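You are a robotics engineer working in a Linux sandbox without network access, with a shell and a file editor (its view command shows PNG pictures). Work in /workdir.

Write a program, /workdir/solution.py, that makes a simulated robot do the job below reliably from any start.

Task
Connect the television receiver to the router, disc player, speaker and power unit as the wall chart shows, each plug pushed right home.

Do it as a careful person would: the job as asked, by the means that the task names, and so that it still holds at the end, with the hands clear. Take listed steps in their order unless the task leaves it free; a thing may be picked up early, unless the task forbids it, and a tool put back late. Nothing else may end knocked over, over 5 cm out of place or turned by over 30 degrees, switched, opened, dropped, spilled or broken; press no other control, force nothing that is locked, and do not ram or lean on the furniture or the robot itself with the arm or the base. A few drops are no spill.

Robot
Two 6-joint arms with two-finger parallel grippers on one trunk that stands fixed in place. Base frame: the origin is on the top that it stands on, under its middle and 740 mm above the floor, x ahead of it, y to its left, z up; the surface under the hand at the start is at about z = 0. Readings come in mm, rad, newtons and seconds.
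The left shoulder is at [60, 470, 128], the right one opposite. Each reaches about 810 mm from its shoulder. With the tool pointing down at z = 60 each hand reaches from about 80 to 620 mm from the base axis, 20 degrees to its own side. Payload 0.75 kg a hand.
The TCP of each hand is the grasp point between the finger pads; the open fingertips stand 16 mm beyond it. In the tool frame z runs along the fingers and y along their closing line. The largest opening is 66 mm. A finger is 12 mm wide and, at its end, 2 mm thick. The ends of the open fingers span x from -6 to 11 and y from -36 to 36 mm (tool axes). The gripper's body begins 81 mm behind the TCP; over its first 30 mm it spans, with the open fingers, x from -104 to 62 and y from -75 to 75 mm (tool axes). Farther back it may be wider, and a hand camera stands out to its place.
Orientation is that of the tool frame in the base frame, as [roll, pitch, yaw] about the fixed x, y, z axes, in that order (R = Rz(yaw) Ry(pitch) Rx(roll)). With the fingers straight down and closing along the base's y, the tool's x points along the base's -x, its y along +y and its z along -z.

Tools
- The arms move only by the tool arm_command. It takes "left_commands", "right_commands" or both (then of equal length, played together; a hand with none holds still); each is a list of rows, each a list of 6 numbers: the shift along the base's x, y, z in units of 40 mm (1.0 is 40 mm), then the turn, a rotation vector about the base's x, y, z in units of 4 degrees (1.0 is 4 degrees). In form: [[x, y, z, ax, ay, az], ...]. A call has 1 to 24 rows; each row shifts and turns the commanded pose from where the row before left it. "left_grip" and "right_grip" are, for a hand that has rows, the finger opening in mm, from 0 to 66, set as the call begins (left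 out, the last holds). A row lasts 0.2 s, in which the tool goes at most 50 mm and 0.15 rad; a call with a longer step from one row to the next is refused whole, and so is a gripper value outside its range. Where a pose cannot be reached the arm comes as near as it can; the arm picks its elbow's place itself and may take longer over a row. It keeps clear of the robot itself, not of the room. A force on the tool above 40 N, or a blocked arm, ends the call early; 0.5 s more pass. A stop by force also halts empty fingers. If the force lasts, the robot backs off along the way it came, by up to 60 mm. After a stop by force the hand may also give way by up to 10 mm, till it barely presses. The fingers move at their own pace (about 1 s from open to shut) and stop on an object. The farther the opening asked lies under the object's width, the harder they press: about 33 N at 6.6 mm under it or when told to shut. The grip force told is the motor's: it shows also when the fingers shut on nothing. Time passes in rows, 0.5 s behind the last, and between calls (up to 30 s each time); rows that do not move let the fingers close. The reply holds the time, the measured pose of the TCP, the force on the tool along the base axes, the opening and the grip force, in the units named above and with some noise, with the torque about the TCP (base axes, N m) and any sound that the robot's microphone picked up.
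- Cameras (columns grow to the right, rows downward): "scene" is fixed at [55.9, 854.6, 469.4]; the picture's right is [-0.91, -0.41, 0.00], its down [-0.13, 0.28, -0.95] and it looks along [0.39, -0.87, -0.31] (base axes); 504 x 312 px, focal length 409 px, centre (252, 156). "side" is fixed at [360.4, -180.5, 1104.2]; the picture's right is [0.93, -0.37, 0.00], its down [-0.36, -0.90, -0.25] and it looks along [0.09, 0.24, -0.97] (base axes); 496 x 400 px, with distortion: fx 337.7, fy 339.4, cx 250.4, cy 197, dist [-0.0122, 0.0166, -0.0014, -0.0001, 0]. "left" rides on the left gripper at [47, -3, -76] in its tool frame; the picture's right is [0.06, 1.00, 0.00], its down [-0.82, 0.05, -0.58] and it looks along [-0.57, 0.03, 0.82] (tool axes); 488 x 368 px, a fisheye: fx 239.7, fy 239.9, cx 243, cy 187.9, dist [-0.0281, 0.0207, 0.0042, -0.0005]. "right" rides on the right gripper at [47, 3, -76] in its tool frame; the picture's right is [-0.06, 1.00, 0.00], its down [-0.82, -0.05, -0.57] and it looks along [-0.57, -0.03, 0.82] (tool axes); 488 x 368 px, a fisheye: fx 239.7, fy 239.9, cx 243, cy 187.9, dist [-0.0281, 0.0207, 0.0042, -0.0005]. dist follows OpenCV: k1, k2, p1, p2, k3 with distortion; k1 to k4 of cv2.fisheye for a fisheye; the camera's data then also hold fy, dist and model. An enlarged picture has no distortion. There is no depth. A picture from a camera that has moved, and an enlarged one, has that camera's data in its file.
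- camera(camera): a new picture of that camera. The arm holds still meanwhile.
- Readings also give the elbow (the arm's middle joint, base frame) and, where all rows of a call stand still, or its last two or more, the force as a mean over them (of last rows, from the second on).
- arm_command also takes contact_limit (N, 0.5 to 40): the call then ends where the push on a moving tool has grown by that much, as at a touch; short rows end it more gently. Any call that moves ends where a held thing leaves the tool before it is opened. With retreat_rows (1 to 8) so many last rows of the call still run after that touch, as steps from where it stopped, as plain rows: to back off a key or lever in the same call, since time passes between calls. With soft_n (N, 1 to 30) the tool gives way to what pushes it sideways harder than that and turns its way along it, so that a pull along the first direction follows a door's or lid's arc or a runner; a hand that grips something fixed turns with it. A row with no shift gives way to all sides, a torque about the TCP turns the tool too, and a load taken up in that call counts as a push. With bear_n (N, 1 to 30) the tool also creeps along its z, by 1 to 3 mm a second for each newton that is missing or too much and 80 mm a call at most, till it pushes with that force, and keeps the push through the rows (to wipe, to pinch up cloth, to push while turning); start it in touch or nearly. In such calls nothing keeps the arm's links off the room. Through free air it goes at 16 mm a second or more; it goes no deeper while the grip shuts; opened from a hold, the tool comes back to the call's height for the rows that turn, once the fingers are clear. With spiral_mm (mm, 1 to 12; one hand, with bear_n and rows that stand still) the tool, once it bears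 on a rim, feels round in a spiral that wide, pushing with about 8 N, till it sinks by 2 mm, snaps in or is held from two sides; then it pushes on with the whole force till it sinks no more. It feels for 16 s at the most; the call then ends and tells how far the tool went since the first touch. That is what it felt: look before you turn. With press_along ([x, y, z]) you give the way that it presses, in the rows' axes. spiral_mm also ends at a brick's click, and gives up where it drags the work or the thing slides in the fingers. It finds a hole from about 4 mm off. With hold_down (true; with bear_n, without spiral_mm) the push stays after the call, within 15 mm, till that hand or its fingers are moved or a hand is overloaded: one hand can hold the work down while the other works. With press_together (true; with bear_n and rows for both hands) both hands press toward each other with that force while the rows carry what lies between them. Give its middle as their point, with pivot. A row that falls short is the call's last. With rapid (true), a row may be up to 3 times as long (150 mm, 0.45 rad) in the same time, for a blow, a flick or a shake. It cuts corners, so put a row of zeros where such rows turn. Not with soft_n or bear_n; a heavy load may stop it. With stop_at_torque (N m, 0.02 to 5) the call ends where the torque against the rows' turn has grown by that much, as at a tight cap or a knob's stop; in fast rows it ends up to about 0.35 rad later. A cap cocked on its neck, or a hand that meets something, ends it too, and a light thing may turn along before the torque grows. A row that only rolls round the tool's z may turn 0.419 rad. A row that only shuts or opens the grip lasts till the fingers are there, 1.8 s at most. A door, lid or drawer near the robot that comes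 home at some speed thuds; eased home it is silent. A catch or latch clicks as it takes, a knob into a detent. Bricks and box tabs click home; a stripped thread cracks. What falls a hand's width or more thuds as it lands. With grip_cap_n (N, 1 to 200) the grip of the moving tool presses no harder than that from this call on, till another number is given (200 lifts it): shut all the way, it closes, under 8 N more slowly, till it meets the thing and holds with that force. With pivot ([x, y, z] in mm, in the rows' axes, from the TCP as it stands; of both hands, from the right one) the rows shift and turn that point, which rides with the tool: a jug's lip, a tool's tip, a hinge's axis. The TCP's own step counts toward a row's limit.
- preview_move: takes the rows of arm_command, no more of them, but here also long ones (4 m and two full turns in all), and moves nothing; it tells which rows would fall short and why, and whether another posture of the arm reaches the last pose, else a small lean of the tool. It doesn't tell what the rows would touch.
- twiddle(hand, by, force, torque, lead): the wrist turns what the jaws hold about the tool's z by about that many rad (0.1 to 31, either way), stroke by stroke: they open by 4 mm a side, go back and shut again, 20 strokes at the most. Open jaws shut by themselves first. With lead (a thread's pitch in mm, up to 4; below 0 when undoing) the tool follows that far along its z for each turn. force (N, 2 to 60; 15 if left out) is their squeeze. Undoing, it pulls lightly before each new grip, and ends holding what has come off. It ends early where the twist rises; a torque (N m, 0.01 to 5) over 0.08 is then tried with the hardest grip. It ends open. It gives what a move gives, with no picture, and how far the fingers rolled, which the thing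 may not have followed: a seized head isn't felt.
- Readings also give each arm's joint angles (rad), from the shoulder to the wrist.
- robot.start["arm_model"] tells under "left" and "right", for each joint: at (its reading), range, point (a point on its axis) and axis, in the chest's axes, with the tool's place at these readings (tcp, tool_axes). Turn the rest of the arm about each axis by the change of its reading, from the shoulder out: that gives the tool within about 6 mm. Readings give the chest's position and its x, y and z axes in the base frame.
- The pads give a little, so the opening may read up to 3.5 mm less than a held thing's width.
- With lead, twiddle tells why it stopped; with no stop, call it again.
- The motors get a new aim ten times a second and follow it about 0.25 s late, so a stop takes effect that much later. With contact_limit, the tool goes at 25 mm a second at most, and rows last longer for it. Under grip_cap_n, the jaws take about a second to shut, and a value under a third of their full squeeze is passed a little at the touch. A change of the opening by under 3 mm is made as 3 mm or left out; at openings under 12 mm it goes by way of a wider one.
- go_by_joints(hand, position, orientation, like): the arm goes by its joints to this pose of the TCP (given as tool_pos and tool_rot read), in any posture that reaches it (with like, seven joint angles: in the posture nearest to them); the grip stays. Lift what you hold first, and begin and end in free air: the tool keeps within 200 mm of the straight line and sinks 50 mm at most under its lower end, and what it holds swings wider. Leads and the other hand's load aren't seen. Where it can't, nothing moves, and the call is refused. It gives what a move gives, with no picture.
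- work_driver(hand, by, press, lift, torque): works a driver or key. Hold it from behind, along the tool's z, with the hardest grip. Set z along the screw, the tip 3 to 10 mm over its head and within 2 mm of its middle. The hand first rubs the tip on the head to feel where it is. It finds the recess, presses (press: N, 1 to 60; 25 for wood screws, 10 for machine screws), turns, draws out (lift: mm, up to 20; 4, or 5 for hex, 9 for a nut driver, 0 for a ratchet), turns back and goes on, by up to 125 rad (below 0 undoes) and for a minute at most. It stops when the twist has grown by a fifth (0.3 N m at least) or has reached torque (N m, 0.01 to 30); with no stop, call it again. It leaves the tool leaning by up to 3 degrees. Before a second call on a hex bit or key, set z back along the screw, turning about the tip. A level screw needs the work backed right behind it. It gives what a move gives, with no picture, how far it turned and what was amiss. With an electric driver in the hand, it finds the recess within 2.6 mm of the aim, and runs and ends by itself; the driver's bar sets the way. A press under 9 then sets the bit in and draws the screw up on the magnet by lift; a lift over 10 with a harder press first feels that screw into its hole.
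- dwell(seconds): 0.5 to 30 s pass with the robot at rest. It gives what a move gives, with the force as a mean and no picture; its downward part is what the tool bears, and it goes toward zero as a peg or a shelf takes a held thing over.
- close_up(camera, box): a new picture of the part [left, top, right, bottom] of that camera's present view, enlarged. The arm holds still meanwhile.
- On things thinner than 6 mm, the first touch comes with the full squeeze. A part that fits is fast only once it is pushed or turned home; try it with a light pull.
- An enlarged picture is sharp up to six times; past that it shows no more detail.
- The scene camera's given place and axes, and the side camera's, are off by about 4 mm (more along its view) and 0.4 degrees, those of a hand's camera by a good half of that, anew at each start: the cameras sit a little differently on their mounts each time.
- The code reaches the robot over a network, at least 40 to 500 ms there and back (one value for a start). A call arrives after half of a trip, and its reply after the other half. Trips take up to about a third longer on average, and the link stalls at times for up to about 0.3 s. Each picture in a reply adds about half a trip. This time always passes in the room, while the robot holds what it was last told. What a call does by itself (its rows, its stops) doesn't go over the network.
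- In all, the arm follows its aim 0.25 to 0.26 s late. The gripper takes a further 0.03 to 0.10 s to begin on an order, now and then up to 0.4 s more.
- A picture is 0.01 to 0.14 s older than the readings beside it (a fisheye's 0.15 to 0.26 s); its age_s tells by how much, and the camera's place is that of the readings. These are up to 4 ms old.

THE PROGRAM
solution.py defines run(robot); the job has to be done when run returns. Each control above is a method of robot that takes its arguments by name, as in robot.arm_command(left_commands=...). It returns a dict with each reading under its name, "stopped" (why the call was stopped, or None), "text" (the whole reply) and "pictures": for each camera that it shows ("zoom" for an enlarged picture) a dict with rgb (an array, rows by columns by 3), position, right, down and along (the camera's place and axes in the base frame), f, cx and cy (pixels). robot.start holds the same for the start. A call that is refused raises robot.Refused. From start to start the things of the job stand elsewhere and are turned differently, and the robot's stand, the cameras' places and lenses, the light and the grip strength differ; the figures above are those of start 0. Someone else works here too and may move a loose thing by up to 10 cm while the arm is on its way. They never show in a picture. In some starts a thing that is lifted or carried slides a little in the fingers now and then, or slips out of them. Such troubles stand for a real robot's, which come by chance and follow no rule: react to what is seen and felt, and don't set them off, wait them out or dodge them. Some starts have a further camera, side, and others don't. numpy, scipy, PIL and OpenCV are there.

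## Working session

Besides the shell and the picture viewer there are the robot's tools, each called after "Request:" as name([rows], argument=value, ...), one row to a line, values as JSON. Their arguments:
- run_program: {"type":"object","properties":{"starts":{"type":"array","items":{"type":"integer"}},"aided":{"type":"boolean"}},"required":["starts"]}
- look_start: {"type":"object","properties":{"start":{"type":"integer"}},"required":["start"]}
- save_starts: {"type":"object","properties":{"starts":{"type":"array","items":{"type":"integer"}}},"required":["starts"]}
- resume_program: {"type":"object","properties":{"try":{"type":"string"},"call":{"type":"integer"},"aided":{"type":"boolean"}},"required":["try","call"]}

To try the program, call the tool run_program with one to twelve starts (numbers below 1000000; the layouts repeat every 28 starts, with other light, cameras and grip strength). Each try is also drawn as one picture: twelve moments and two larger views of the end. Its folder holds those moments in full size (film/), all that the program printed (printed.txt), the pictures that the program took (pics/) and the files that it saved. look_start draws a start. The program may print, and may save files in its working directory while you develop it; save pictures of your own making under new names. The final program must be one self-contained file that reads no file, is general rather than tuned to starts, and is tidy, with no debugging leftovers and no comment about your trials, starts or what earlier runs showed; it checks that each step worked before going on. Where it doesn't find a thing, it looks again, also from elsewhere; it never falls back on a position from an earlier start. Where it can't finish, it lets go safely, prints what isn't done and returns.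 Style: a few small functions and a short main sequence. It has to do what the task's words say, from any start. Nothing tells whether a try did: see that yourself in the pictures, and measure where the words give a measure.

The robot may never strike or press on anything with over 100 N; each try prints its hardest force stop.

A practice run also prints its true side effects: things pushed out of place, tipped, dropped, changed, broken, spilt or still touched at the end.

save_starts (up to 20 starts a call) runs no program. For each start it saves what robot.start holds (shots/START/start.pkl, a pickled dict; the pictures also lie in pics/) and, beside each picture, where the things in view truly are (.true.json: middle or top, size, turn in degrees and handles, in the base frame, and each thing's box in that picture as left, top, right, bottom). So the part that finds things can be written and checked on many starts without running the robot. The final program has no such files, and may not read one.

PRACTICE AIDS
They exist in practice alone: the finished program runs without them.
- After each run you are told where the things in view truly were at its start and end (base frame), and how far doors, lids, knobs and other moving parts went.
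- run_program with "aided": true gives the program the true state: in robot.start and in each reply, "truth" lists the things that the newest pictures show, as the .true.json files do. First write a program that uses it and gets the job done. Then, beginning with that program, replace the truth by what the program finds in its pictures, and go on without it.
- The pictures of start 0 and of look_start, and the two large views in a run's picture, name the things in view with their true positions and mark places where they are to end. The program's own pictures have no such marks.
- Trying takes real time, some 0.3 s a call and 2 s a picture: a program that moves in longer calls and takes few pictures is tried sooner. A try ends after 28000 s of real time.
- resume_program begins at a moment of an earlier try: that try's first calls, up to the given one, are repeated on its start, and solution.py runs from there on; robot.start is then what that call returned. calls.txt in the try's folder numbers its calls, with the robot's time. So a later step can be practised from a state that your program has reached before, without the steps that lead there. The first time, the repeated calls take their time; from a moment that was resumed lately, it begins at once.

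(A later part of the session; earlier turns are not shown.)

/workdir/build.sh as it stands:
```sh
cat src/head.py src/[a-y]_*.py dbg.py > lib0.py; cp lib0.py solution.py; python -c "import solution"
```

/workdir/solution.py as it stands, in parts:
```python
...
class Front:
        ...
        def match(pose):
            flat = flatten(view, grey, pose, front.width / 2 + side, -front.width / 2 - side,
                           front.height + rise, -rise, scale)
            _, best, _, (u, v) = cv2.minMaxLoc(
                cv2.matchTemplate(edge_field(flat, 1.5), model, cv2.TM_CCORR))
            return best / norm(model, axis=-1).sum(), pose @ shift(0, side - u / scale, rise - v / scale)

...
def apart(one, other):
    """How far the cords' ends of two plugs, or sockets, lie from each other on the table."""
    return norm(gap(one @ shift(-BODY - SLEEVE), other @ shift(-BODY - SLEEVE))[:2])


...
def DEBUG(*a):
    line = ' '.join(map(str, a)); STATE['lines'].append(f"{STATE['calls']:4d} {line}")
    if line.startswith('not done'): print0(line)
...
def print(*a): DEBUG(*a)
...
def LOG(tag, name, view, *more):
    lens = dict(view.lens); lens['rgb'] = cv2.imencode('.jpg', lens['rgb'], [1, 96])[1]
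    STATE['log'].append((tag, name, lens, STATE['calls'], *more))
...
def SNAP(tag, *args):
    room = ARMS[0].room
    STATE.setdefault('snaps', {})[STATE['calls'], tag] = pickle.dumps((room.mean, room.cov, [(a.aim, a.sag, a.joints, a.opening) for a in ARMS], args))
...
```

```bash
cd /workdir && cat src/f_arm.py src/g_look.py
```

```text
# ---------------------------------------------------------------- an arm

JOINTS = [0, 1, 3, 4, 5, 6]
TRAIL = np.array([3, 13, 6.5, 6, 5, 6]) / 1000     # how far friction keeps a joint off its aim
STIFFNESS = np.array([68, 245, 275, 85, 110, 15]) * 1000      # of the joints (N mm / rad)
STRAIN = 70                                        # the aim may lie this far (mm) beyond the tool
LEVER = np.array([1, 1, 1, 200, 200, 200])         # weighs turns against shifts
ROW_UNITS = np.repeat([40, np.radians(4)], 3)      # of a command's shifts and turns
DOWN = frame(np.diag([-1.0, 1.0, -1.0]))           # fingers down, camera on the robot's side


def tool_pose(x, y, z, yaw=0, lean=0):
    return shift(x, y, z) @ turn("z", yaw) @ turn("y", -lean) @ DOWN


def on_grid(pose):
    """The pose rounded as the robot rounds its commands, so that short rows add up exactly."""
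    angles = Rotation.from_matrix(pose[:3, :3]).as_euler("xyz").round(4)
    return frame(Rotation.from_euler("xyz", angles).as_matrix(), pose[:3, 3].round(1))


class Arm:
    """Moves a hand to true poses, making up for its joints' offsets and friction."""

    def __init__(self, robot, side, room):
        self.robot, self.side, self.room = robot, side, room
        self.outward = 1 if side == "left" else -1
        start, model = robot.start, robot.start["arm_model"][side]
        self.home, self.limits, self.pivots, axes = (
            np.array(model[key])[JOINTS] for key in ("at", "range", "point", "axis"))
        self.axes = axes / norm(axes, axis=1)[:, None]
        self.chest, self.tool = (
            frame(Rotation.from_matrix(np.transpose(axes)).as_matrix(), place) for axes, place in (
                (start["chest axes"], start["chest position"]), (model["tool_axes"], model["tcp"])))
        self._read(start)
        self.aim, self.sag, self.sense = self.joints, np.zeros(6), np.ones(6)
        self.wide = View(start["pictures"][side])
        self.mount = inv(self.forward(self.joints)[0]) @ self.wide.pose

    def forward(self, joints):
        """The tool's pose at these joint angles, and how it moves with each of them."""
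        pose, axes, pivots = self.chest, [], []
        for axis, pivot, angle in zip(self.axes, self.pivots, joints - self.home):
            axes.append(pose[:3, :3] @ axis)
            pivots.append(apply(pose, pivot))
            rot = cv2.Rodrigues(axis * angle)[0]
            pose = pose @ frame(rot, pivot - rot @ pivot)
        pose = pose @ self.tool
        return pose, np.vstack([np.cross(axes, pose[:3, 3] - np.array(pivots)).T, np.transpose(axes)])

    def solve(self, pose, joints, rounds=4):
        for _ in range(rounds):
            now, slopes = self.forward(joints)
            slopes = slopes * LEVER[:, None]
            joints = joints + np.linalg.solve(slopes.T @ slopes + 30 * np.eye(6),
                                              slopes.T @ (gap(now, pose) * LEVER))
        return joints

    def _call(self, control, **arguments):
        try:
            return getattr(self.robot, control)(**arguments)
        except self.robot.Refused as refusal:
            raise Trouble(f"{control} is refused: {refusal}") from refusal

    def _read(self, reply):
        self.reply = reply
        self.opening, self.force = reply[self.side + "_opening"], reply[self.side + "_ft_force"]
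        read = frame(Rotation.from_euler("xyz", reply[self.side + "_tool_rot"]).as_matrix(),
                     reply[self.side + "_tool_pos"])
        self.joints = self.solve(read, np.array(reply[self.side + "_joint angles"])[JOINTS], 2)

    @property
    def true_joints(self):
        return self.joints + self.room.offsets(self.side)

    @property
    def pose(self):
        return self.forward(self.true_joints)[0]

    @property
    def holding(self):
        return self.opening > 2 and self.reply[self.side + "_grasp_force"] > 5

    def route(self, targets, step=25, spare=2, joints=None):
        """True joint angles along straight ways through poses; None if the arm can't follow.

        The joints keep some degrees to spare, from their ends and from a straight wrist.
        """
        joints, path = self.true_joints if joints is None else joints, []
        for target in targets:
            start = self.forward(joints)[0]
            way = gap(start, target)
            count = int(norm(way * [1, 1, 1, 300, 300, 300]) / step) + 1
            for part in np.arange(1, count + 1) / count:
                pose = shift(*start[:3, 3]) @ twist(way * part) @ frame(start[:3, :3])
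                joints = self.solve(pose, joints)
                read = joints - self.room.offsets(self.side)
                slack = np.r_[read - self.limits[:, 0], self.limits[:, 1] - read, read[4], joints[4]]
                if norm(gap(self.forward(joints)[0], pose) * LEVER) > 2 or slack.min() < np.radians(spare):
                    return None
                path.append(joints)

    def permits(self, targets):
        """Whether the robot's own check lets the arm through true poses, moved a little toward its shoulder."""
        joints, poses = self.true_joints, [self.forward(self.aim)[0]]
        for target in targets:
            path = self.route([target], spare=0, joints=joints)
            if path is None:
                return False
            joints = path[-1]
            poses.append(shift(-7, 7 * self.outward) @ self.forward(joints - self.room.offsets(self.side))[0])
        rows = [list(step / ROW_UNITS) for step in map(gap, poses, poses[1:])]
        return "short" not in self._call("preview_move", **{self.side + "_commands": rows})["text"]

    def play(self, aims, grip=None):
        """Sends joint aims as rows of the tool's pose."""
        options = {} if grip is None else {self.side + "_grip": grip}
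        poses = [on_grid(self.forward(aim)[0]) for aim in [self.aim, *aims]]
        rows = []
        for step in map(gap, poses, poses[1:]):
            parts = int(max(norm(step[:3]) / 45, norm(step[3:]) / 0.13)) + 1
            rows += [list(step / parts / ROW_UNITS)] * parts
        before = self.pose
        for first in range(0, len(rows), 24):
            options[self.side + "_commands"] = rows[first:first + 24]
            self._read(self._call("arm_command", **options))
            stopped = self.reply["stopped"]
            if stopped or "out of reach" in self.reply["text"]:
                self.aim = self.joints + (0 if stopped else self.sag)
                raise Trouble(f"the {self.side} arm {stopped or 'fell short'}")
        self.aim = aims[-1]
        self.room.forget_play(self.side, norm(gap(before, self.pose) * LEVER))

    def travel(self, target, grip=None):
        """Goes up from among the leads and over to a pose, by its joints if no straight way is open."""
        rise = 130 - self.pose[2, 3]
        up = [shift(-20, 0, rise) @ self.pose] if rise > 10 else []
        if self.route([*up, target]) is None:
            path = self.route([target], joints=self.home)
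            if path is None:
                raise Trouble(f"the {self.side} arm can't reach {target[:3, 3].round()}")
            if up and self.route(up) is not None:
                self.move(*up)
            aim, up = path[-1] - self.room.offsets(self.side), []
            pose = self.forward(aim)[0]
            DEBUG("by joints")
            self._read(self._call(
                "go_by_joints", hand=self.side, position=list(pose[:3, 3]), like=list(np.insert(aim, 2, 0)),
                orientation=list(Rotation.from_matrix(pose[:3, :3]).as_euler("xyz"))))
            self.aim = self.joints if self.reply["stopped"] else aim
            self.room.forget_play(self.side, np.inf)
        self.move(*up, target, grip=grip)

    def move(self, *targets, step=25, grip=None, free=True):
        """Goes straight through true poses, each joint's aim as far ahead as it will trail."""
        path = self.route(targets, step)
        if path is None:
            raise Trouble(f"the {self.side} arm can't reach {targets[-1][:3, 3].round()}")
        aims, last, earlier = [], self.true_joints, self.joints
        lead = self.aim - self.joints - self.sag
        for joints in path:
            lead = np.where(abs(joints - last) > 0.0007, TRAIL * np.sign(joints - last), lead)
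            aims.append(joints - self.room.offsets(self.side) + self.sag + lead)
            last = joints
        self.play(aims + aims[-1:], grip)
        if free:
            lag = self.aim - self.joints
            moved = (abs(self.joints - earlier) > 0.0007) & (abs(lead) == TRAIL)
            self.sag = np.where(moved, lag - lead, np.clip(self.sag, lag - 0.8 * TRAIL, lag + 0.8 * TRAIL))

    def creep(self, target, way, run_up=0, learn=0, force=0, both_ways=False):
        """Comes slowly to a pose along a direction, ready to push with a force.

        A run-up (mm) takes up the joints' friction first; after it no joint turns back, unless
        both ways are allowed. In free air a share of what is missed is learnt as sag.
        """
        joints = self.solve(target, self.true_joints)
        slopes, ahead = self.forward(joints)[1], joints - self.true_joints
        rate = self.solve(shift(*way) @ target, joints) - joints
        self.sense = np.sign(rate if run_up else np.where(abs(ahead) * both_ways > 0.002, ahead, self.sense))
        strain = force * (way @ slopes[:3]) / STIFFNESS
        lead = self.sense * TRAIL + strain * STRAIN / max(STRAIN, norm(slopes[:3] @ strain))
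        aim = joints - self.room.offsets(self.side) + self.sag + lead
        start, aims = self.aim, []
        if run_up:
            start = aim - run_up * rate - self.sense * (2 * TRAIL + 0.004)
            aims = [start, start]
        self.play(aims + [start + part * (aim - start) for part in (0.4, 0.7, 0.9, 1, 1)])
        self.sag = self.sag + learn * (self.aim - self.joints - lead - self.sag)

    def relax(self, bearing=0):
        """Stops pushing, but for a force (N) with which the tool bears downward."""
        self.play([self.joints + self.sag - bearing * self.forward(self.joints)[1][2] / STIFFNESS] * 2)

    def touch_down(self, pose):
        """Lowers the tool to a pose, and on till it rests lightly on the table."""
        free = self.force[2]
        for depth in range(-2, 9, 2):
            self.move(shift(z=-depth) @ pose, step=4, free=False)
            if self.force[2] > free + 6:
                break
        DEBUG("  touch", depth, free, self.force[2], round(self.pose[2, 3], 1))
        self.relax(6)

    def grip(self, opening):
        self.play([self.aim] * 6, opening)

    def heard(self, sound):
        return any(line.startswith("heard") and sound in line for line in self.reply["text"].splitlines())

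    def view(self, point=None, size=140):
        """The hand camera's picture, or the part of it round a point, enlarged."""
        if point is None:
            return View(self._call("camera", camera=self.side)["pictures"][self.side])
        middle = self.wide.project(apply(inv(self.pose @ self.mount), point))
        middle = np.clip(middle, size / 2, np.array(self.wide.grey.shape[::-1]) - size / 2)
        box = [int(edge) for edge in np.r_[middle - size / 2, middle + size / 2]]
        return View(self._call("close_up", camera=self.side, box=box)["pictures"]["zoom"])

# ---------------------------------------------------------------- looking

def park(arm):
    """Takes a hand up and aside, out of the other's way."""
    rest = tool_pose(270, 330 * arm.outward, 250)
    if norm(gap(arm.pose, rest)[:3]) > 30:
        arm.travel(rest)


def make_way(arms, arm):
    for other in arms:
        if other is not arm:
            park(other)


def check_cameras(arms):
    """Finds how each hand's camera sits, from a view of its fingers against the table."""
    for arm in arms:
        for x, y, z, lean in ((190, 230, 220, 0), (230, 180, 180, -20), (200, 280, 160, -10)):
            arm.travel(tool_pose(x, y * arm.outward, z, 0, lean), grip=66)
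            if arm.room.see_fingers(arm, arm.view()):
                break


def find_devices(arms):
    """Looks at the devices from several sides, which also shows the errors of the arms."""
    for arm, pair in zip(arms, (["disc player", "router"], ["speaker", "power unit"])):
        make_way(arms, arm)
        room, out, seen = arm.room, arm.outward, set()
        looks = [(["receiver"], (-190, 30, 200, 0, 42)), (pair, (-170, 50, 170, 0, 38)),
                 (["receiver"], (-130, 150, 140, -25, 25)), (pair, (-120, -10, 130, 22, 30)),
                 (["receiver"], (-170, 90, 160, 0, 45)), (pair, (-150, 110, 150, -10, 25))]
        for count, (names, (x, y, z, yaw, lean)) in enumerate(looks):
            if count >= 4 and seen.issuperset(names):
                continue
            arm.travel(shift(*room.front(names[0])[:3, 3]) @ tool_pose(x, out * y, z, out * yaw, lean))
            view = arm.view(apply(arm.pose, [0, 0, 46]), 260)
            seen.update(name for name in names if room.observe(arm, view, name, slack=0))
        if len(seen) < 3:
            raise Trouble(f"not found: {', '.join({'receiver', *pair} - seen)}")


def see_device(arm, socket, slack=None):
    """Corrects the place of a socket's device by a new picture; tells whether it was seen."""
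    view = arm.view(apply(arm.room.socket(*socket), [0, 0, -4]), 220)
    return arm.room.observe(arm, view, socket[0], slack)


def find_again(arms, socket):
    """Looks for a socket's device with an empty hand, farther and farther round its place."""
    room = arms[0].room
    for slack, (x, y, z, lean) in zip((10, 40, 110), ((-130, 0, 100, 35), (-170, 40, 130, 38), (-210, 0, 170, 38))):
        arm = arms[0 if room.socket(*socket)[1, 3] > 0 else 1]
        make_way(arms, arm)
        arm.travel(shift(*room.socket(*socket)[:3, 3]) @ tool_pose(x, y * arm.outward, z, 0, lean), grip=66)
        if room.observe(arm, arm.view(apply(arm.pose, [0, 0, 46]), 260), socket[0], slack):
            return
    raise Trouble(f"the {socket[0]} isn't seen")


def middle(plug):
    return apply(plug, [-BODY / 2, 0, 0])


def see_plug(arm, lead, view, guesses, doubts):
    """The pose of a plug that the newest view shows near one of these guesses, or None."""
    camera = arm.room.camera(arm, view)
    pose, share = max((lead.fit(view, inv(camera) @ guess, np.diag(doubts) ** 2) for guess in guesses),
                      key=lambda result: result[1])
    DEBUG(f"   plug share {share:.2f}", SHOW(inv(guesses[0]) @ camera @ pose), TRUE(lead, camera @ pose)); LOG("plug", lead.name, view, pose, inv(camera) @ guesses[0])
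    return camera @ pose if share > 0.35 else None


def see_plug_near(arm, lead, view, guess):
    """The pose of a plug that lies on the table at a guess or near it."""
    area = np.round(np.repeat(middle(guess)[:2], 2) + [-60, 60, -60, 60])
    near = [rough for rough in lead.spot(view, arm.room.camera(arm, view), area)
            if norm(gap(guess, rough) * [1, 1, 0, 0, 0, 50]) < 28]
    plug = see_plug(arm, lead, view, [guess, *near], [4, 4, 1.5, 0.05, 0.05, 0.07])
    if plug is None:
        raise Trouble(f"the {lead.name} plug isn't where it was seen")
    return plug


def see_held(arm, lead, held, pitch_doubt=0.03):
    """The pose of the held plug in the tool's frame; it may have slid since it was last seen."""
    view = arm.view(middle(arm.pose @ held), 150)
    camera = inv(arm.pose) @ arm.room.camera(arm, view)
    guess = inv(camera) @ held
    spread = np.diag([1.5, 1.5, 0.8, 0.02, 0, 0.02]) ** 2
    pivoting = pitch_doubt * np.array([0, 0, -GRIP_BACK, 0, 1, 0])
    pose, share = lead.fit(view, guess, spread + np.outer(pivoting, pivoting))
    for x, z, pitch in itertools.product((0, -6, 6), (0, -5, 5), (0, -14, 14)):
        if share < 0.45:
            slid = guess @ shift(x - BODY / 2, 0, z) @ turn("y", pitch) @ shift(BODY / 2)
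            other, rate = lead.fit(view, slid, np.diag([4, 0.5, 4, 0.02, 0.15, 0.02]) ** 2)
            if rate > share + 0.05:
                pose, share = other, rate
    DEBUG(f"   held share {share:.2f}", SHOW(inv(guess) @ pose), TRUE(lead, arm.pose @ camera @ pose)); LOG("held", lead.name, view, pose, guess)
    if share < 0.3:
        raise Trouble(f"the {lead.name} plug isn't seen in the hand")
    return camera @ pose


def stations(arms, lead):
    """Arms with poses from which to look down at the table, the likeliest first."""
    room = arms[0].room
    x, y = room.front("receiver")[:2, 3]
    for back, sides, yaw in ((220, (240, 80, -80, -240), 0), (160, (320, 160, 10, -160, -320), 20),
                             (330, (240, 80, -80, -240), -15)):
        for side in sorted(sides, key=lambda side: abs(y + side - room.between(lead)[1])):
            for arm, (z, lean) in itertools.product(nearest_first(arms, y + side), ((250, 0), (230, 10))):
                pose = tool_pose(x - back, y + side, z, -yaw * arm.outward, lean)
                if arm.route([pose], spare=5, joints=arm.home) is not None:
                    yield arm, pose
                    break


def overview(arms, arm, station, beyond=0):
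    """A view of the table, its camera's pose, and the area before the devices (so far beyond on the left)."""
    room = arm.room
    make_way(arms, arm)
    arm.travel(station, grip=66)
    view = arm.view()
    camera = room.camera(arm, view)
    room.overview = view, inv(camera); LOG("table", "", view, camera)
    x, y = room.front("receiver")[:2, 3]
    return view, camera, (round(x) - 520, round(x), round(y) - 520, round(y) + 400 + beyond)


def find_bend(arms, arm, lead, y):
    """Looks for a lead's bend from behind, and again from nearer if it lies off to a side."""
    x = arm.room.front("receiver")[0, 3] - 340
    bend, front = lead.bend(*overview(arms, arm, tool_pose(x, y, 250)))
    if abs(bend[1, 3] - y) > 80:
        y = arm.outward * np.clip(arm.outward * bend[1, 3], 10, 300)
        bend, front = lead.bend(*overview(arms, arm, tool_pose(x, y, 240)))
    return bend, front


def find_plugs(arms, lead, done):
    """The poses of a lead's loose plugs, from left to right."""
    room, found, count = arms[0].room, [], len(lead.sockets) - len(done)
    for arm, station in stations(arms, lead):
        view, camera, area = overview(arms, arm, station, beyond=30)
        eye = camera[:3, 3]
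        seated = [middle(room.socket(*socket)) for socket in done]
        known = [eye + (point - eye) * (eye[2] - 6) / (eye[2] - point[2]) for point in seated]
        for rough in lead.spot(view, camera, area):
            if all(norm(middle(rough) - place) > 14 for place in [*known, *map(middle, found)]):
                plug = see_plug(arm, lead, arm.view(middle(rough), 80), [rough], [4, 4, 1, 0.03, 0.03, 0.12])
                found += [] if plug is None else [plug]
        if len(found) >= count:
            break
    if not found:
        raise Trouble(f"no loose {lead.name} plug is seen")
    return sorted(found[:count], key=lambda plug: -plug[1, 3])


def standing_out(arms, lead, socket):
    """The arm that has looked, and how far (mm) a plug stands out of a socket; None if there is none."""
    room = arms[0].room
    arm = arms[0 if room.socket(*socket)[1, 3] > 0 else 1]
    make_way(arms, arm)
    for x, y, z in ((-55, 0, 60), (-70, 30, 80), (-70, -25, 70)):
        lookout = room.socket(*socket) @ tool_pose(x, y * arm.outward, z, 0, 40)
        if norm(gap(arm.pose, lookout)[:3]) > 25:
            arm.travel(lookout, grip=40)
        see_device(arm, socket, slack=20)
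        mouth = room.socket(*socket)
        guesses = [mouth @ shift(-out) @ turn("z", yaw) for out in (0, 5) for yaw in (0, -5, 5)]
        plug = see_plug(arm, lead, arm.view(middle(mouth), 150), guesses, [4, 0.25, 0.1, 0.03, 0.05, 0.05])
        if plug is not None:
            return arm, -(inv(mouth) @ plug)[0, 3]
    return arm, None
```

```bash
cd /workdir && cat src/h_plan.py src/i_hand.py
```

```text
# ---------------------------------------------------------------- planning

TIPS = np.array([(x, y, 16) for x in (-6, 6) for y in (-20, 20)], float)
GRIPPER = np.vstack([       # points on the fingers and the gripper's body, in the tool's frame
    *(TIPS * [1 + 4 * part, 1 + 2 * part, 1] - [0, 0, 97 * part] for part in np.linspace(0, 1, 8)),
    list(itertools.product(np.linspace(-104, 62, 20), np.linspace(-75, 75, 7), (-81, -111)))])
HOVER = shift(-22, 0, -52)              # from a grasp to where the camera looks at it
SIGHT = np.array([-0.17, 0, 0.985])     # its line of sight from there, in the tool's frame


def grasp_pose(lead, plug, lean, flip=0):
    """The tool's pose round a plug's body, with the fingertips just above its underside."""
    sin, cos = np.sin(np.radians(lean)), np.cos(np.radians(lean))
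    return (shift(*middle(plug)) @ turn("z", heading(plug) + flip)
            @ tool_pose(-1.5 - 10 * sin, 0, 16 * cos + 8 * abs(sin) + 1.2 - lead.height / 2, 0, lean))


def short_of(tool, distance):
    return tool @ shift(*-distance * SIGHT)


def lifted(room, tool, held):
    """The tool's pose that has a plug just taken above the others and clear of the devices."""
    plug = short_of(tool, 45) @ held
    limit = min(room.front(name)[0, 3] for name in DEVICES) - 55
    return shift(min(0, limit - plug[0, 3]), 0, 80 - plug[2, 3]) @ plug @ inv(held)


def at_socket(room, lead, socket, held, depth, aside=0, rise=0):
    """The tool's pose that puts the held plug's tip at a depth in a socket."""
    return room.socket(*socket) @ shift(depth - lead.tip, aside, rise) @ inv(held)


def on_table(lead, held, place):
    """The tool's pose that lays the held plug down at a place (x, y), pointing at the devices."""
    tool = shift(*place) @ inv(held)
    lowest = apply(tool, np.vstack([TIPS, apply(held, np.vstack(lead.parts))]))[:, 2].min()
    return shift(z=1.5 - lowest) @ tool


def workable(arm, poses, spare=6):
    """Whether the arm can go through these poses with some degrees, and some room, to spare."""
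    path, margin = arm.route(poses, 35, spare), min(spare - 3, 4)
    return (path is not None and path[:, 2].max() < 2.8
            and all(arm.room.clear(apply(arm.forward(joints)[0], GRIPPER), margin) for joints in path))


def nearest_first(arms, y):
    return sorted(arms, key=lambda arm: -y * arm.outward)


def apart(one, other):
    """How far the cords' ends of two plugs, or sockets, lie from each other on the table."""
    return norm(gap(one @ shift(-BODY - SLEEVE), other @ shift(-BODY - SLEEVE))[:2])


def passing(place, fellow, side):
    """How far a plug at this place would come over to its fellow from its own side (1 is left)."""
    return max(0, 50 - side * (place[1, 3] - fellow[1, 3]))


def next_move(room, lead, plugs, wanted):
    """Which plug to take next, to which socket, where its fellow is, and on which side of it.

    A plug isn't to pass over its fellow, and is to draw on it as little as may be.
    """
    sockets = sorted(lead.sockets, key=lambda socket: -room.socket(*socket)[1, 3])
    if len(plugs) == 2:
        return min(zip(plugs, sockets, plugs[::-1], (1, -1)), key=lambda move: (
            apart(room.socket(*move[1]), move[2]) + 5 * passing(room.socket(*move[1]), *move[2:])))
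    moves = zip(plugs * 2, sockets, [room.socket(*socket) for socket in sockets[::-1]], (1, -1))
    return min((move for move in moves if move[1] in wanted),
               key=lambda move: apart(move[0], room.socket(*move[1])))


def insertions(arms, lead, plug, socket):
    """Arms, leans and ways with which the plug can be taken and pushed home, the easiest first."""
    room = arms[0].room
    order = nearest_first(arms, room.socket(*socket)[1, 3])
    for spare, arm, lean in [*itertools.product([11], order, (40, 34, 45, 27)),
                             *itertools.product([6], order, (40, 34, 27, 20, 45)), (4, order[0], 40)]:
        tool = grasp_pose(lead, plug, lean)
        held = inv(tool) @ plug
        way = [shift(z=60) @ tool @ HOVER, tool @ HOVER, tool, lifted(room, tool, held),
               *(at_socket(room, lead, socket, held, *place) for place in ((-50, 0, 60), [-22], [lead.tip]))]
        if workable(arm, way, spare):
            yield (arm, lean), way


def spare_places(room, lead, fellow, side):
    """Places from which a plug is easily brought to its socket, the freest and nearest first."""
    def cost(offsets):
        (rank, back), aside = offsets
        place = shift(x - back, y + aside)
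        seen = view.sample(taken, apply(to_camera @ place @ shift(-BODY / 2), patch))
        return (100 * (np.nan_to_num(seen, nan=0.2) * nearness).max() + 7 * rank + abs(aside) / 10
                + passing(place, fellow, side) + max(0, apart(place, fellow) - 250))

    (view, to_camera), patch = room.overview, table_grid((-50, 50, -50, 50), 3)
    taken, nearness = np.maximum(lead.others(view), lead.mask(view)), np.clip(1 - norm(patch, axis=2) / 50, 0, 1)
    x, y = room.front("receiver")[0, 3], np.clip(room.between(lead)[1], -230, 230)
    backs = (195, 225, 165) if lead.name in UPPER else (130, 165, 200)
    return [(x - back, y + aside) for (_, back), aside in sorted(
        itertools.product(enumerate(backs), range(-150, 151, 25)), key=cost)[:12]]


def relays(arms, lead, plug, places):
    """Arms, leans, flips and ways with which the plug can be laid in one of these places."""
    room = arms[0].room
    for place, arm, lean, flip in itertools.product(
            places[::4], nearest_first(arms, plug[1, 3]), (20, 0, 35, -15, 45), (0, 180)):
        tool = grasp_pose(lead, plug, lean, flip)
        held = inv(tool) @ plug
        way = [shift(z=60) @ tool @ HOVER, tool @ HOVER, tool, lifted(room, tool, held), on_table(lead, held, place)]
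        if workable(arm, way):
            yield (arm, lean, flip), way


def choose(arms, plans, skip):
    """The first plan that the robot lets pass once so many are skipped, with the other arm out of its way."""
    passed = set()
    for plan, way in plans:
        make_way(arms, plan[0])
        if plan not in passed and plan[0].permits(way):
            passed.add(plan)
        DEBUG("  preview", plan[0].side, plan[1:], plan[0].robot.last[:100])
        if len(passed) > skip:
            return plan
    return None


def arc(arm, bend, ahead, lean=0):
    """Poses of the tool that raise a cord's bend, and take it so far ahead, till the plugs hang free."""
    x, y, _ = apply(bend, [ahead, 0, 0])
    top = min(x, arm.room.front("receiver")[0, 3] - 110), arm.outward * max(arm.outward * y, 130)
    poses = [tool_pose(*bend[:2, 3] + (top - bend[:2, 3]) * (1 - np.cos(angle)), 16 + LOOP * np.sin(angle),
                       heading(bend) - 90 * arm.outward, lean * np.cos(angle))
             for angle in np.radians(np.arange(0, 91, 15))]
    return [*poses, shift(z=60) @ poses[-1]]

# ---------------------------------------------------------------- taking a plug and laying it down

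def choose_grasp(arm, lead, view, plug, tool):
    """Fits a grasp between what lies round a plug.

    Gives the tool's pose, the opening, whether the grasp is fit for pushing the plug home,
    and whether a cord lies over the plug's front.
    """
    to_camera = inv(arm.room.camera(arm, view))
    others = clutter(view) * (1 - lead.silhouette(view, to_camera @ plug))

    def gaps(pose, xs):
        aside, along = np.meshgrid(np.arange(0, 14.5, 0.5), xs)
        sides = [np.stack([along, side * (lead.width / 2 + aside), 0 * along + 14], -1) for side in (1, -1)]
        taken = [np.nan_to_num(view.sample(others, apply(to_camera @ pose, side))).sum(0) > 1.5 for side in sides]
        return np.array([aside[0, lane.argmax()] if lane.any() else 18 for lane in taken])

    options = []
    for along, merit in ((0, 9), (-3, 8), (2, 7), (-6, 6), (9, 1), (-18, 0)):
        pose = shift(*along * plug[:3, 0]) @ tool
        free = gaps(pose, np.arange(-9, 12))
        good = free.min() >= 5 and merit > 1
        options.append((min(free.min(), 8) + 0.1 * merit + 10 * good, pose, free, good))
    _, pose, free, good = max(options, key=lambda option: option[0])
    DEBUG("  gaps", [o[2].tolist() for o in options], "ahead", gaps(pose, np.arange(-32, -9)))
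    covered = gaps(pose, np.arange(-32, -9)).min() < 2
    left, right = np.clip(free / 2 - 1, 1.5, 8)
    pose = shift(z=3 if free.min() < 4 else 0) @ pose @ shift(0, (left - right) / 2)
    return pose, lead.width + left + right, good, covered


def grip_plug(arm, lead, plug, lean, flip=0):
    """Looks at a plug from nearby and grips it.

    Gives its pose in the tool's frame, whether it can be pushed home so, and whether it is covered.
    """
    hover = grasp_pose(lead, plug, lean, flip) @ HOVER
    arm.travel(shift(z=60) @ hover, grip=40)
    arm.move(hover, step=15)
    view = arm.view(middle(plug), 160)
    plug = see_plug_near(arm, lead, view, plug)
    tool, opening, good, covered = choose_grasp(arm, lead, view, plug, grasp_pose(lead, plug, lean, flip))
    way = tool[:3, :3] @ SIGHT
    arm.move(short_of(tool, 55), step=12, grip=opening)
    arm.move(short_of(tool, 28), step=8)
    arm.creep(short_of(tool, 26), way, run_up=5, learn=1)
    arm.creep(short_of(tool, 26), way, run_up=5, learn=0.6)
    arm.creep(short_of(tool, 18), way, learn=0.4)
    with contextlib.suppress(Trouble):
        arm.creep(tool, way)
    DEBUG("  down", SHOW(inv(tool) @ arm.pose), arm.reply[arm.side + "_ft_force"])
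    arm.relax()
    if norm(gap(tool, arm.pose)[:3]) > 9:
        raise Trouble(f"the fingers don't get down round the {lead.name} plug")
    held = inv(arm.pose) @ plug
    held[1, 3] -= middle(held)[1]
    arm.grip(0)
    DEBUG("  gripped", arm.opening, "good" if good else "POOR", "COVERED" if covered else "")
    if not (lead.width - 3.6 if good else 2) < arm.opening < lead.width + 0.5:
        arm.grip(opening)
        arm.move(short_of(arm.pose, 55), step=10)
        raise Trouble(f"the fingers haven't got the {lead.name} plug alone")
    return held, good, covered


def lift(arm, held, covered):
    """Lifts a gripped plug, after drawing it out from under any cord."""
    if covered:
        arm.move(shift(z=7) @ arm.pose @ held @ shift(-45) @ inv(held), step=6)
    target = lifted(arm.room, arm.pose, held)
    arm.move(short_of(arm.pose, 45), target, step=10)


def let_go(arm, lead):
    arm.grip(lead.width + 12)
    arm.move(shift(-15, 0, 50) @ arm.pose, step=10)


def withdraw(arm):
    """Takes a hand that is among the leads up and back, leaving what it holds on the table."""
    if arm.holding:
        height = apply(arm.pose, TIPS)[:, 2].min()
        with contextlib.suppress(Trouble):
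            arm.move(shift(-20, 0, min(0, 8 - height)) @ arm.pose, step=8, free=False)
    if arm.opening < 30:
        arm.grip(32)
    if arm.pose[2, 3] < 100:
        arm.move(shift(-15, 0, 50) @ arm.pose, step=10)


def lay_down(arm, lead, held, places):
    """Lays the held plug on the table, at the first of these places that the arm reaches."""
    for place in places:
        laid = on_table(lead, held, place)
        if workable(arm, [shift(z=50) @ laid, laid], 4) and arm.permits([shift(z=50) @ laid, laid]):
            break
    DEBUG("  laid at", np.round(place))
    arm.move(shift(z=50) @ laid, step=15)
    arm.move(shift(z=12) @ laid, step=10)
    arm.move(laid, step=4, free=False)
    let_go(arm, lead)


def can_pinch(arm, pinch, *way):
    return arm.room.clear(apply(pinch, GRIPPER), 8) and arm.permits([shift(z=70) @ pinch, pinch, *way])


def move_cord(arm, pinch, *way):
    """Pinches a cord at a pose of the tool, and takes it along a way."""
    arm.travel(shift(z=70) @ pinch, grip=28)
    arm.move(shift(z=12) @ pinch, step=12)
    arm.touch_down(pinch)
    arm.grip(0)
    DEBUG("  pinched", arm.opening, SHOW(inv(pinch) @ arm.pose), arm.force)
    if 1 < arm.opening < 6:
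        arm.move(*way, step=14, free=False)
        DEBUG("  carried", arm.opening)
    arm.grip(28)
    arm.move(shift(z=70) @ arm.pose, step=15)


def carry(arm, bend, berth):
    """Peels a lead off the table by its bend, and lays it out again with the bend at a berth."""
    laid, *down = arc(arm, berth, LOOP)
    for lean in (0, -12, -24):
        up = arc(arm, bend, 0.4 * LOOP, lean)
        if can_pinch(arm, *up):
            return move_cord(arm, *up, *down[::-1], shift(z=5) @ laid)
    raise Trouble(f"the {arm.side} arm can't take up a lead at {bend[:2, 3].round()}")


def draw_back(arms, lead, plug):
    """Draws a plug away from the devices by its cord; tells whether there was a way to."""
    room = arms[0].room
    places = lead.follow(*room.overview, plug)
    for arm, place in itertools.product(nearest_first(arms, plug[1, 3]), places):
        pull = room.between(lead)[:2] - [240, 0] - place[:2, 3]
        pinch = tool_pose(*place[:2, 3], 16, (heading(place) + 90) % 180 - 90)
        way = pinch, shift(z=8) @ pinch, shift(*pull * 100 / max(100, norm(pull)), 8) @ pinch
        make_way(arms, arm)
        if can_pinch(arm, *way):
            move_cord(arm, *way)
            DEBUG("drawn back", lead.name, plug[:2, 3].round(), place[:2, 3].round())
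            return True
    return False


# ---------------------------------------------------------------- pushing a plug home

def in_socket(arm, socket, held, ahead):
    """Where a point of the held plug's axis, so far ahead of its body, is in the socket's frame."""
    return apply(inv(arm.room.socket(*socket)) @ arm.pose @ held, [ahead, 0, 0])


def line_up(arm, lead, socket, held):
    """Brings the plug's tip right before the socket; gives the plug's pose in the tool's frame."""
    def before(distance, rise=0):
        return at_socket(arm.room, lead, socket, held, -distance, 0, rise)

    for y, z, lean in ((22, 70, 40), (40, 85, 44), (-15, 80, 34), (22, 110, 27)):
        lookout = arm.room.socket(*socket) @ tool_pose(-77 - lead.tip, y * arm.outward, z, 0, lean)
        if workable(arm, [lookout], 3):
            arm.move(lookout, step=18)
            if see_device(arm, socket, slack=15):
                break
    else:
        raise Trouble(f"the {socket[0]} isn't where it was seen")
    held = see_held(arm, lead, held)
    if not workable(arm, [before(30, 30), before(22), before(-lead.tip)], 3):
        raise Trouble(f"the {lead.name} plug sits badly in the fingers")
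    way = arm.room.socket(*socket)[:3, 0]
    arm.move(before(30, 30), before(22), step=10)
    arm.creep(before(12), way, run_up=5, learn=1)
    held = see_held(arm, lead, held)
    see_device(arm, socket)
    if not workable(arm, [before(12), before(-lead.tip)], 3):
        raise Trouble(f"the {lead.name} plug has slid in the fingers")
    return held


def push(arm, lead, socket, held, most, aside, rise):
    """Pushes in short steps, harder where the plug resists, till it snaps home or swerves.

    Gives the depth of its tip and whether it snapped.
    """
    room, way = arm.room, arm.room.socket(*socket)[:3, 0]
    depth = in_socket(arm, socket, held, lead.tip)[0]
    force, boost, snapped, astray = 0, 0, False, np.zeros(2)
    SNAP("push", lead.name, socket, held); DEBUG("  anchor", round(aside, 1), round(rise, 1), SHOW(inv(room.socket(*socket)) @ arm.pose @ held))
    while not snapped and force <= most and norm(astray) < 6 and depth < lead.tip + 55:
        try:
            arm.creep(at_socket(room, lead, socket, held, depth + 2.5, aside, rise + boost), way,
                      force=force, both_ways=depth > 1.2)
        except Trouble:
            force = np.inf
        snapped, tip = arm.heard("snap"), in_socket(arm, socket, held, lead.tip)
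        DEBUG("  push", force, tip.round(1), arm.force, "SNAP" * snapped)
        gain, depth, astray = tip[0] - depth, tip[0], tip[1:] - [aside, rise]
        boost = np.clip(boost - astray[1] * (1 if depth > 1.2 else 0.4), -4, 4)
        force = force + 3 if gain < 1.2 else max(force - 2, 0) if gain > 3.5 else force
    arm.relax()
    snapped = snapped or arm.heard("snap")
    if depth > lead.tip + 2.5 or (depth > 2.5 and abs(astray[0]) > 3):
        room.slide(socket[0], max(0, depth - lead.tip + 4 * (not snapped)), astray[0])
    return depth, snapped


def enter(arm, lead, socket, held, offsets):
    """Tries the tip on the socket's mouth at these offsets till it goes in; gives what push gives."""
    way = arm.room.socket(*socket)[:3, 0]
    for aside, rise in offsets:
        for depth, run_up, learn in ((-8, 5, 0.6), (-6, 0, 0.5), (-4, 0, 0.4), (-2, 0, 0.4)):
            arm.creep(at_socket(arm.room, lead, socket, held, depth, aside, rise), way, run_up, learn)
            DEBUG("  creep", in_socket(arm, socket, held, lead.tip).round(1))
        depth, snapped = push(arm, lead, socket, held, 9, aside, rise)
        if snapped or depth > 1.2:
            break
    return depth, snapped


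def push_home(arm, lead, socket, held):
    """Pushes a plug whose tip is in, each time set straight about the place where it passes the rim.

    Gives what push gives.
    """
    for _ in range(4):
        see_device(arm, socket, slack=0)
        held = see_held(arm, lead, held, pitch_doubt=0.08)
        anchor = in_socket(arm, socket, held, 3)[1:]
        depth, snapped = push(arm, lead, socket, held, 28, *anchor) if norm(anchor) < 7 else (0, False)
        if snapped or depth < 2.5:
            break
    return depth, snapped


def insert(arm, lead, socket, held):
    """Pushes the held plug into its socket and lets go of it; tells whether it snapped home."""
    for offsets in ([(0, 0)] * 2, [(0, 0), (0.9, 0), (-0.9, 0)], [(0, 0.9), (0, -0.9), (0, 0)]):
        held = line_up(arm, lead, socket, held)
        depth, snapped = enter(arm, lead, socket, held, offsets)
        if depth > 1.2 and not snapped:
            depth, snapped = push_home(arm, lead, socket, held)
        if snapped or depth > 2.5:
            let_go(arm, lead)
            return snapped
        arm.move(arm.pose @ held @ shift(-25) @ inv(held), step=6)
    raise Trouble(f"the {lead.name} plug doesn't go into the {socket[0]}")


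def make_sure(arms, lead, socket, snapped):
    """Looks at a plug and pushes it again unless it is home; tells whether it is, None if it is gone."""
    for again in (True, True, False):
        arm, out = standing_out(arms, lead, socket)
        DEBUG("  standing out", out)
        if out is None:
            return None
        if out < (2.5 if snapped else 1.5) or not again:
            return out < 2.5
        held, _, _ = grip_plug(arm, lead, arm.room.socket(*socket) @ shift(-out), 40)
        snapped = push_home(arm, lead, socket, held)[1]
        let_go(arm, lead)
```

```bash
cd /workdir && cat src/j_job.py
```

```text
# ---------------------------------------------------------------- the job

def lay_out(arms, lead):
    """Lays a loose lead out by itself on its own side; an upper one goes well back."""
    room = arms[0].room
    x, y = room.front("receiver")[:2, 3]
    arm = arms[0 if room.between(lead)[1] > y else 1]
    back, outmost, inward = (440, 260, 0) if lead.name in UPPER else (310, 290, 125)
    berth = shift(x - back, arm.outward * (np.clip(280 + y * arm.outward, 225, outmost) - inward))
    for _ in range(3):
        bend, front = find_bend(arms, arm, lead, berth[1, 3] - 40 * arm.outward)
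        DEBUG("  bend", lead.name, SHOW(bend), front)
        if front < berth[0, 3] + LOOP + 50 and norm(gap(bend, berth)[:2]) < 50:
            return
        carry(arm, bend, berth)


def place_plug(arms, lead, wanted, home, misses):
    """Takes one loose plug of a lead to a wanted socket, or else to a better place on the table.

    It goes only part of the way where it would drag its fellow along. After a miss it is taken another way.
    """
    room = arms[0].room
    plugs = find_plugs(arms, lead, [socket for socket in lead.sockets if socket in home])
    plug, socket, fellow, side = next_move(room, lead, plugs, wanted)
    places = spare_places(room, lead, fellow, side)
    direct = apart(room.socket(*socket), fellow) < 310 and choose(
        arms, insertions(arms, lead, plug, socket), misses // 2)
    plan = direct or choose(arms, relays(arms, lead, plug, places), misses // 2)
    cramped = room.front("receiver")[0, 3] - plug[0, 3] < (90 if plan is None or misses else 40)
    if cramped and draw_back(arms, lead, plug):
        return
    if plan is None:
        raise Trouble(f"there is no way to grip the {lead.name} plug")
    arm, *grasp = plan
    DEBUG(" PLAN", lead.name, socket, arm.side, grasp, plug[:2, 3].round(), round(heading(plug)), round(apart(room.socket(*socket), fellow)))
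    held, good, covered = grip_plug(arm, lead, plug, *grasp)
    try:
        lift(arm, held, covered)
        if not (direct and good):
            DEBUG("relay", lead.name, "crowded" if direct else "reach")
            return lay_down(arm, lead, held, places)
        snapped = insert(arm, lead, socket, held)
    except Trouble:
        if arm.holding:
            arm.move(lifted(room, arm.pose, held), step=10)
            lay_down(arm, lead, held, places)
        raise
    home[socket] = snapped
    check(arms, lead, socket, home)


def check(arms, lead, socket, home):
    """Makes sure of a plug that has been put in, and notes how it sits."""
    snapped, home[socket] = home[socket], False
    home[socket] = make_sure(arms, lead, socket, snapped)
    if home[socket] is None:
        del home[socket]


def attempt(step, arms, *arguments):
    """Does a step; tells whether it worked, and frees the hands if not."""
    try:
        step(arms, *arguments)
        return True
    except (Trouble, ValueError, cv2.error) as trouble:
        print("trouble:", trouble)
    for arm in arms:
        with contextlib.suppress(Trouble):
            withdraw(arm)
    return False


def connect(arms, lead, home):
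    """Works on a lead till both its sockets hold a plug, or it has been tried often enough."""
    misses = 0
    for _ in range(10):
        wanted = [socket for socket in lead.sockets if socket not in home]
        SNAP("connect", lead.name, home)
        if not wanted or misses == 4:
            return
        misses = 0 if attempt(place_plug, arms, lead, wanted, home, misses) else misses + 1
        for socket in wanted if misses else ():
            attempt(find_again, arms, socket)


def work(arms, home):
    """Connects what is still loose, then looks at every plug once more."""
    leads = {name: Lead(name) for name in LEADS}
    for tidied, group in ((UPPER + LOWER, LOWER), (UPPER, UPPER)):
        for name in tidied:
            if not home.keys() & WIRING[name]:
                attempt(lay_out, arms, leads[name])
        for name in group:
            connect(arms, leads[name], home)
    for socket in sorted(home, key=lambda socket: arms[0].room.socket(*socket)[1, 3]):
        attempt(check, arms, next(lead for lead in leads.values() if socket in lead.sockets), socket, home)


def undone(home):
    return [(name, *socket) for name in WIRING for socket in WIRING[name] if not home.get(socket)]


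def run(robot):
    room = Room()
    arms = [Arm(robot, side, room) for side in ("left", "right")]
    home = {}       # for each socket that holds its plug: whether that is right home
    attempt(check_cameras, arms)
    if any(attempt(find_devices, arms) for _ in range(3)):
        for _ in range(3):
            if undone(home):
                work(arms, home)
    for arm in arms:
        attempt(lambda _: park(arm), arms)
    for name, device, label in undone(home):
        print(f"not done: the {name} plug isn't home in {label} of the {device}")
```

```bash
cd /workdir && cat > final.py <<'EOF'
"""Builds the final solution.py from src/, without the debug statements."""
import ast, glob, re
DOC = '''"""Connects the television receiver to the router, disc player, speaker and power unit.

The hand cameras find the devices by their printed fronts, which also shows the errors in the arms'
readings. The four leads are laid out apart. Each plug is then gripped by its body, lined up with its
socket by eye, pushed till it snaps home, and looked at once more. Lengths are in mm.
"""
'''
parts = []
for name in ['src/head.py'] + sorted(glob.glob('src/[a-y]_*.py')):
    lines = []
    for line in open(name).read().split('\n'):
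        if re.match(r'\s*(DEBUG|LOG|SNAP)\(', line):
            continue
        lines.append(re.sub(r';\s*(DEBUG|LOG|SNAP)\(.*$', '', line).rstrip())
    parts.append(re.sub(r'\n{4,}', '\n\n\n', '\n'.join(lines).strip('\n')))
text = DOC + '\n\n\n'.join(parts) + '\n'
tree = ast.parse(text)
names = {n.id for n in ast.walk(tree) if isinstance(n, ast.Name) and isinstance(n.ctx, ast.Load)}
attrs = {n.attr for n in ast.walk(tree) if isinstance(n, ast.Attribute) and isinstance(n.ctx, ast.Load)}
assert not names & {'DEBUG', 'LOG', 'SNAP', 'SHOW', 'TRUE', 'STATE', 'open'}
for n in ast.walk(tree):
    if isinstance(n, (ast.FunctionDef, ast.ClassDef)) and n.name not in names | attrs | {'run', '__init__'}: print('unused def', n.name)
    if isinstance(n, ast.Attribute) and isinstance(n.ctx, ast.Store) and n.attr not in attrs: print('unused attr', n.attr)
    if isinstance(n, ast.alias) and n.name not in names: print('unused import', n.name)
    if isinstance(n, ast.FunctionDef):
        loads = {m.id for m in ast.walk(n) if isinstance(m, ast.Name) and isinstance(m.ctx, ast.Load)}
        stores = {m.id for m in ast.walk(n) if isinstance(m, ast.Name) and isinstance(m.ctx, ast.Store)} | {a.arg for a in n.args.args}
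        if stores - loads - {'_', 'self'}: print('unused local', n.name, stores - loads - {'_', 'self'})
for n in tree.body:
    if isinstance(n, ast.Assign):
        for m in ast.walk(n.targets[0]):
            if isinstance(m, ast.Name) and m.id not in names: print('unused const', m.id)
import builtins
defined = {n.id for n in ast.walk(tree) if isinstance(n, ast.Name) and isinstance(n.ctx, ast.Store)} | {n.name for n in ast.walk(tree) if isinstance(n, (ast.FunctionDef, ast.ClassDef, ast.alias, ast.ExceptHandler))} | {n.arg for n in ast.walk(tree) if isinstance(n, ast.arg)}
print('undefined', names - defined - set(dir(builtins)))
for k, line in enumerate(text.split('\n'), 1):
    if len(line) > 120: print('long', k, len(line), line.strip()[:60])
open('solution.py', 'w').write(text)
print(len(text.split('\n')), 'lines')
EOF
python final.py && python -c "import solution" && (python -m pyflakes solution.py; python -m pycodestyle --max-line-length=120 solution.py) 2>&1 | head -30; grep -n ";" solution.py | grep -v '"""' | head; sed -n 1,30p solution.py
```

```text
unused import numpy
unused local fit {'information'}
unused attr contrast
undefined {'np'}
long 597 123 for start in itertools.product((0, -3, 3), (0, -3, 3), (0, -
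1566 lines
python3.13: No module named pyflakes
python3.13: No module named pycodestyle
841:        A run-up (mm) takes up the joints' friction first; after it no joint turns back, unless
"""Connects the television receiver to the router, disc player, speaker and power unit.

The hand cameras find the devices by their printed fronts, which also shows the errors in the arms'
readings. The four leads are laid out apart. Each plug is then gripped by its body, lined up with its
socket by eye, pushed till it snaps home, and looked at once more. Lengths are in mm.
"""
import base64
import contextlib
import itertools
import zlib

import cv2
import numpy as np
from numpy.linalg import inv, norm
from scipy.spatial.transform import Rotation


class Trouble(Exception):
    """A step has not worked."""


# ---------------------------------------------------------------- geometry

def frame(rot=np.eye(3), pos=(0, 0, 0)):
    pose = np.eye(4)
    pose[:3, :3], pose[:3, 3] = rot, pos
    return pose


def shift(x=0.0, y=0.0, z=0.0):
```

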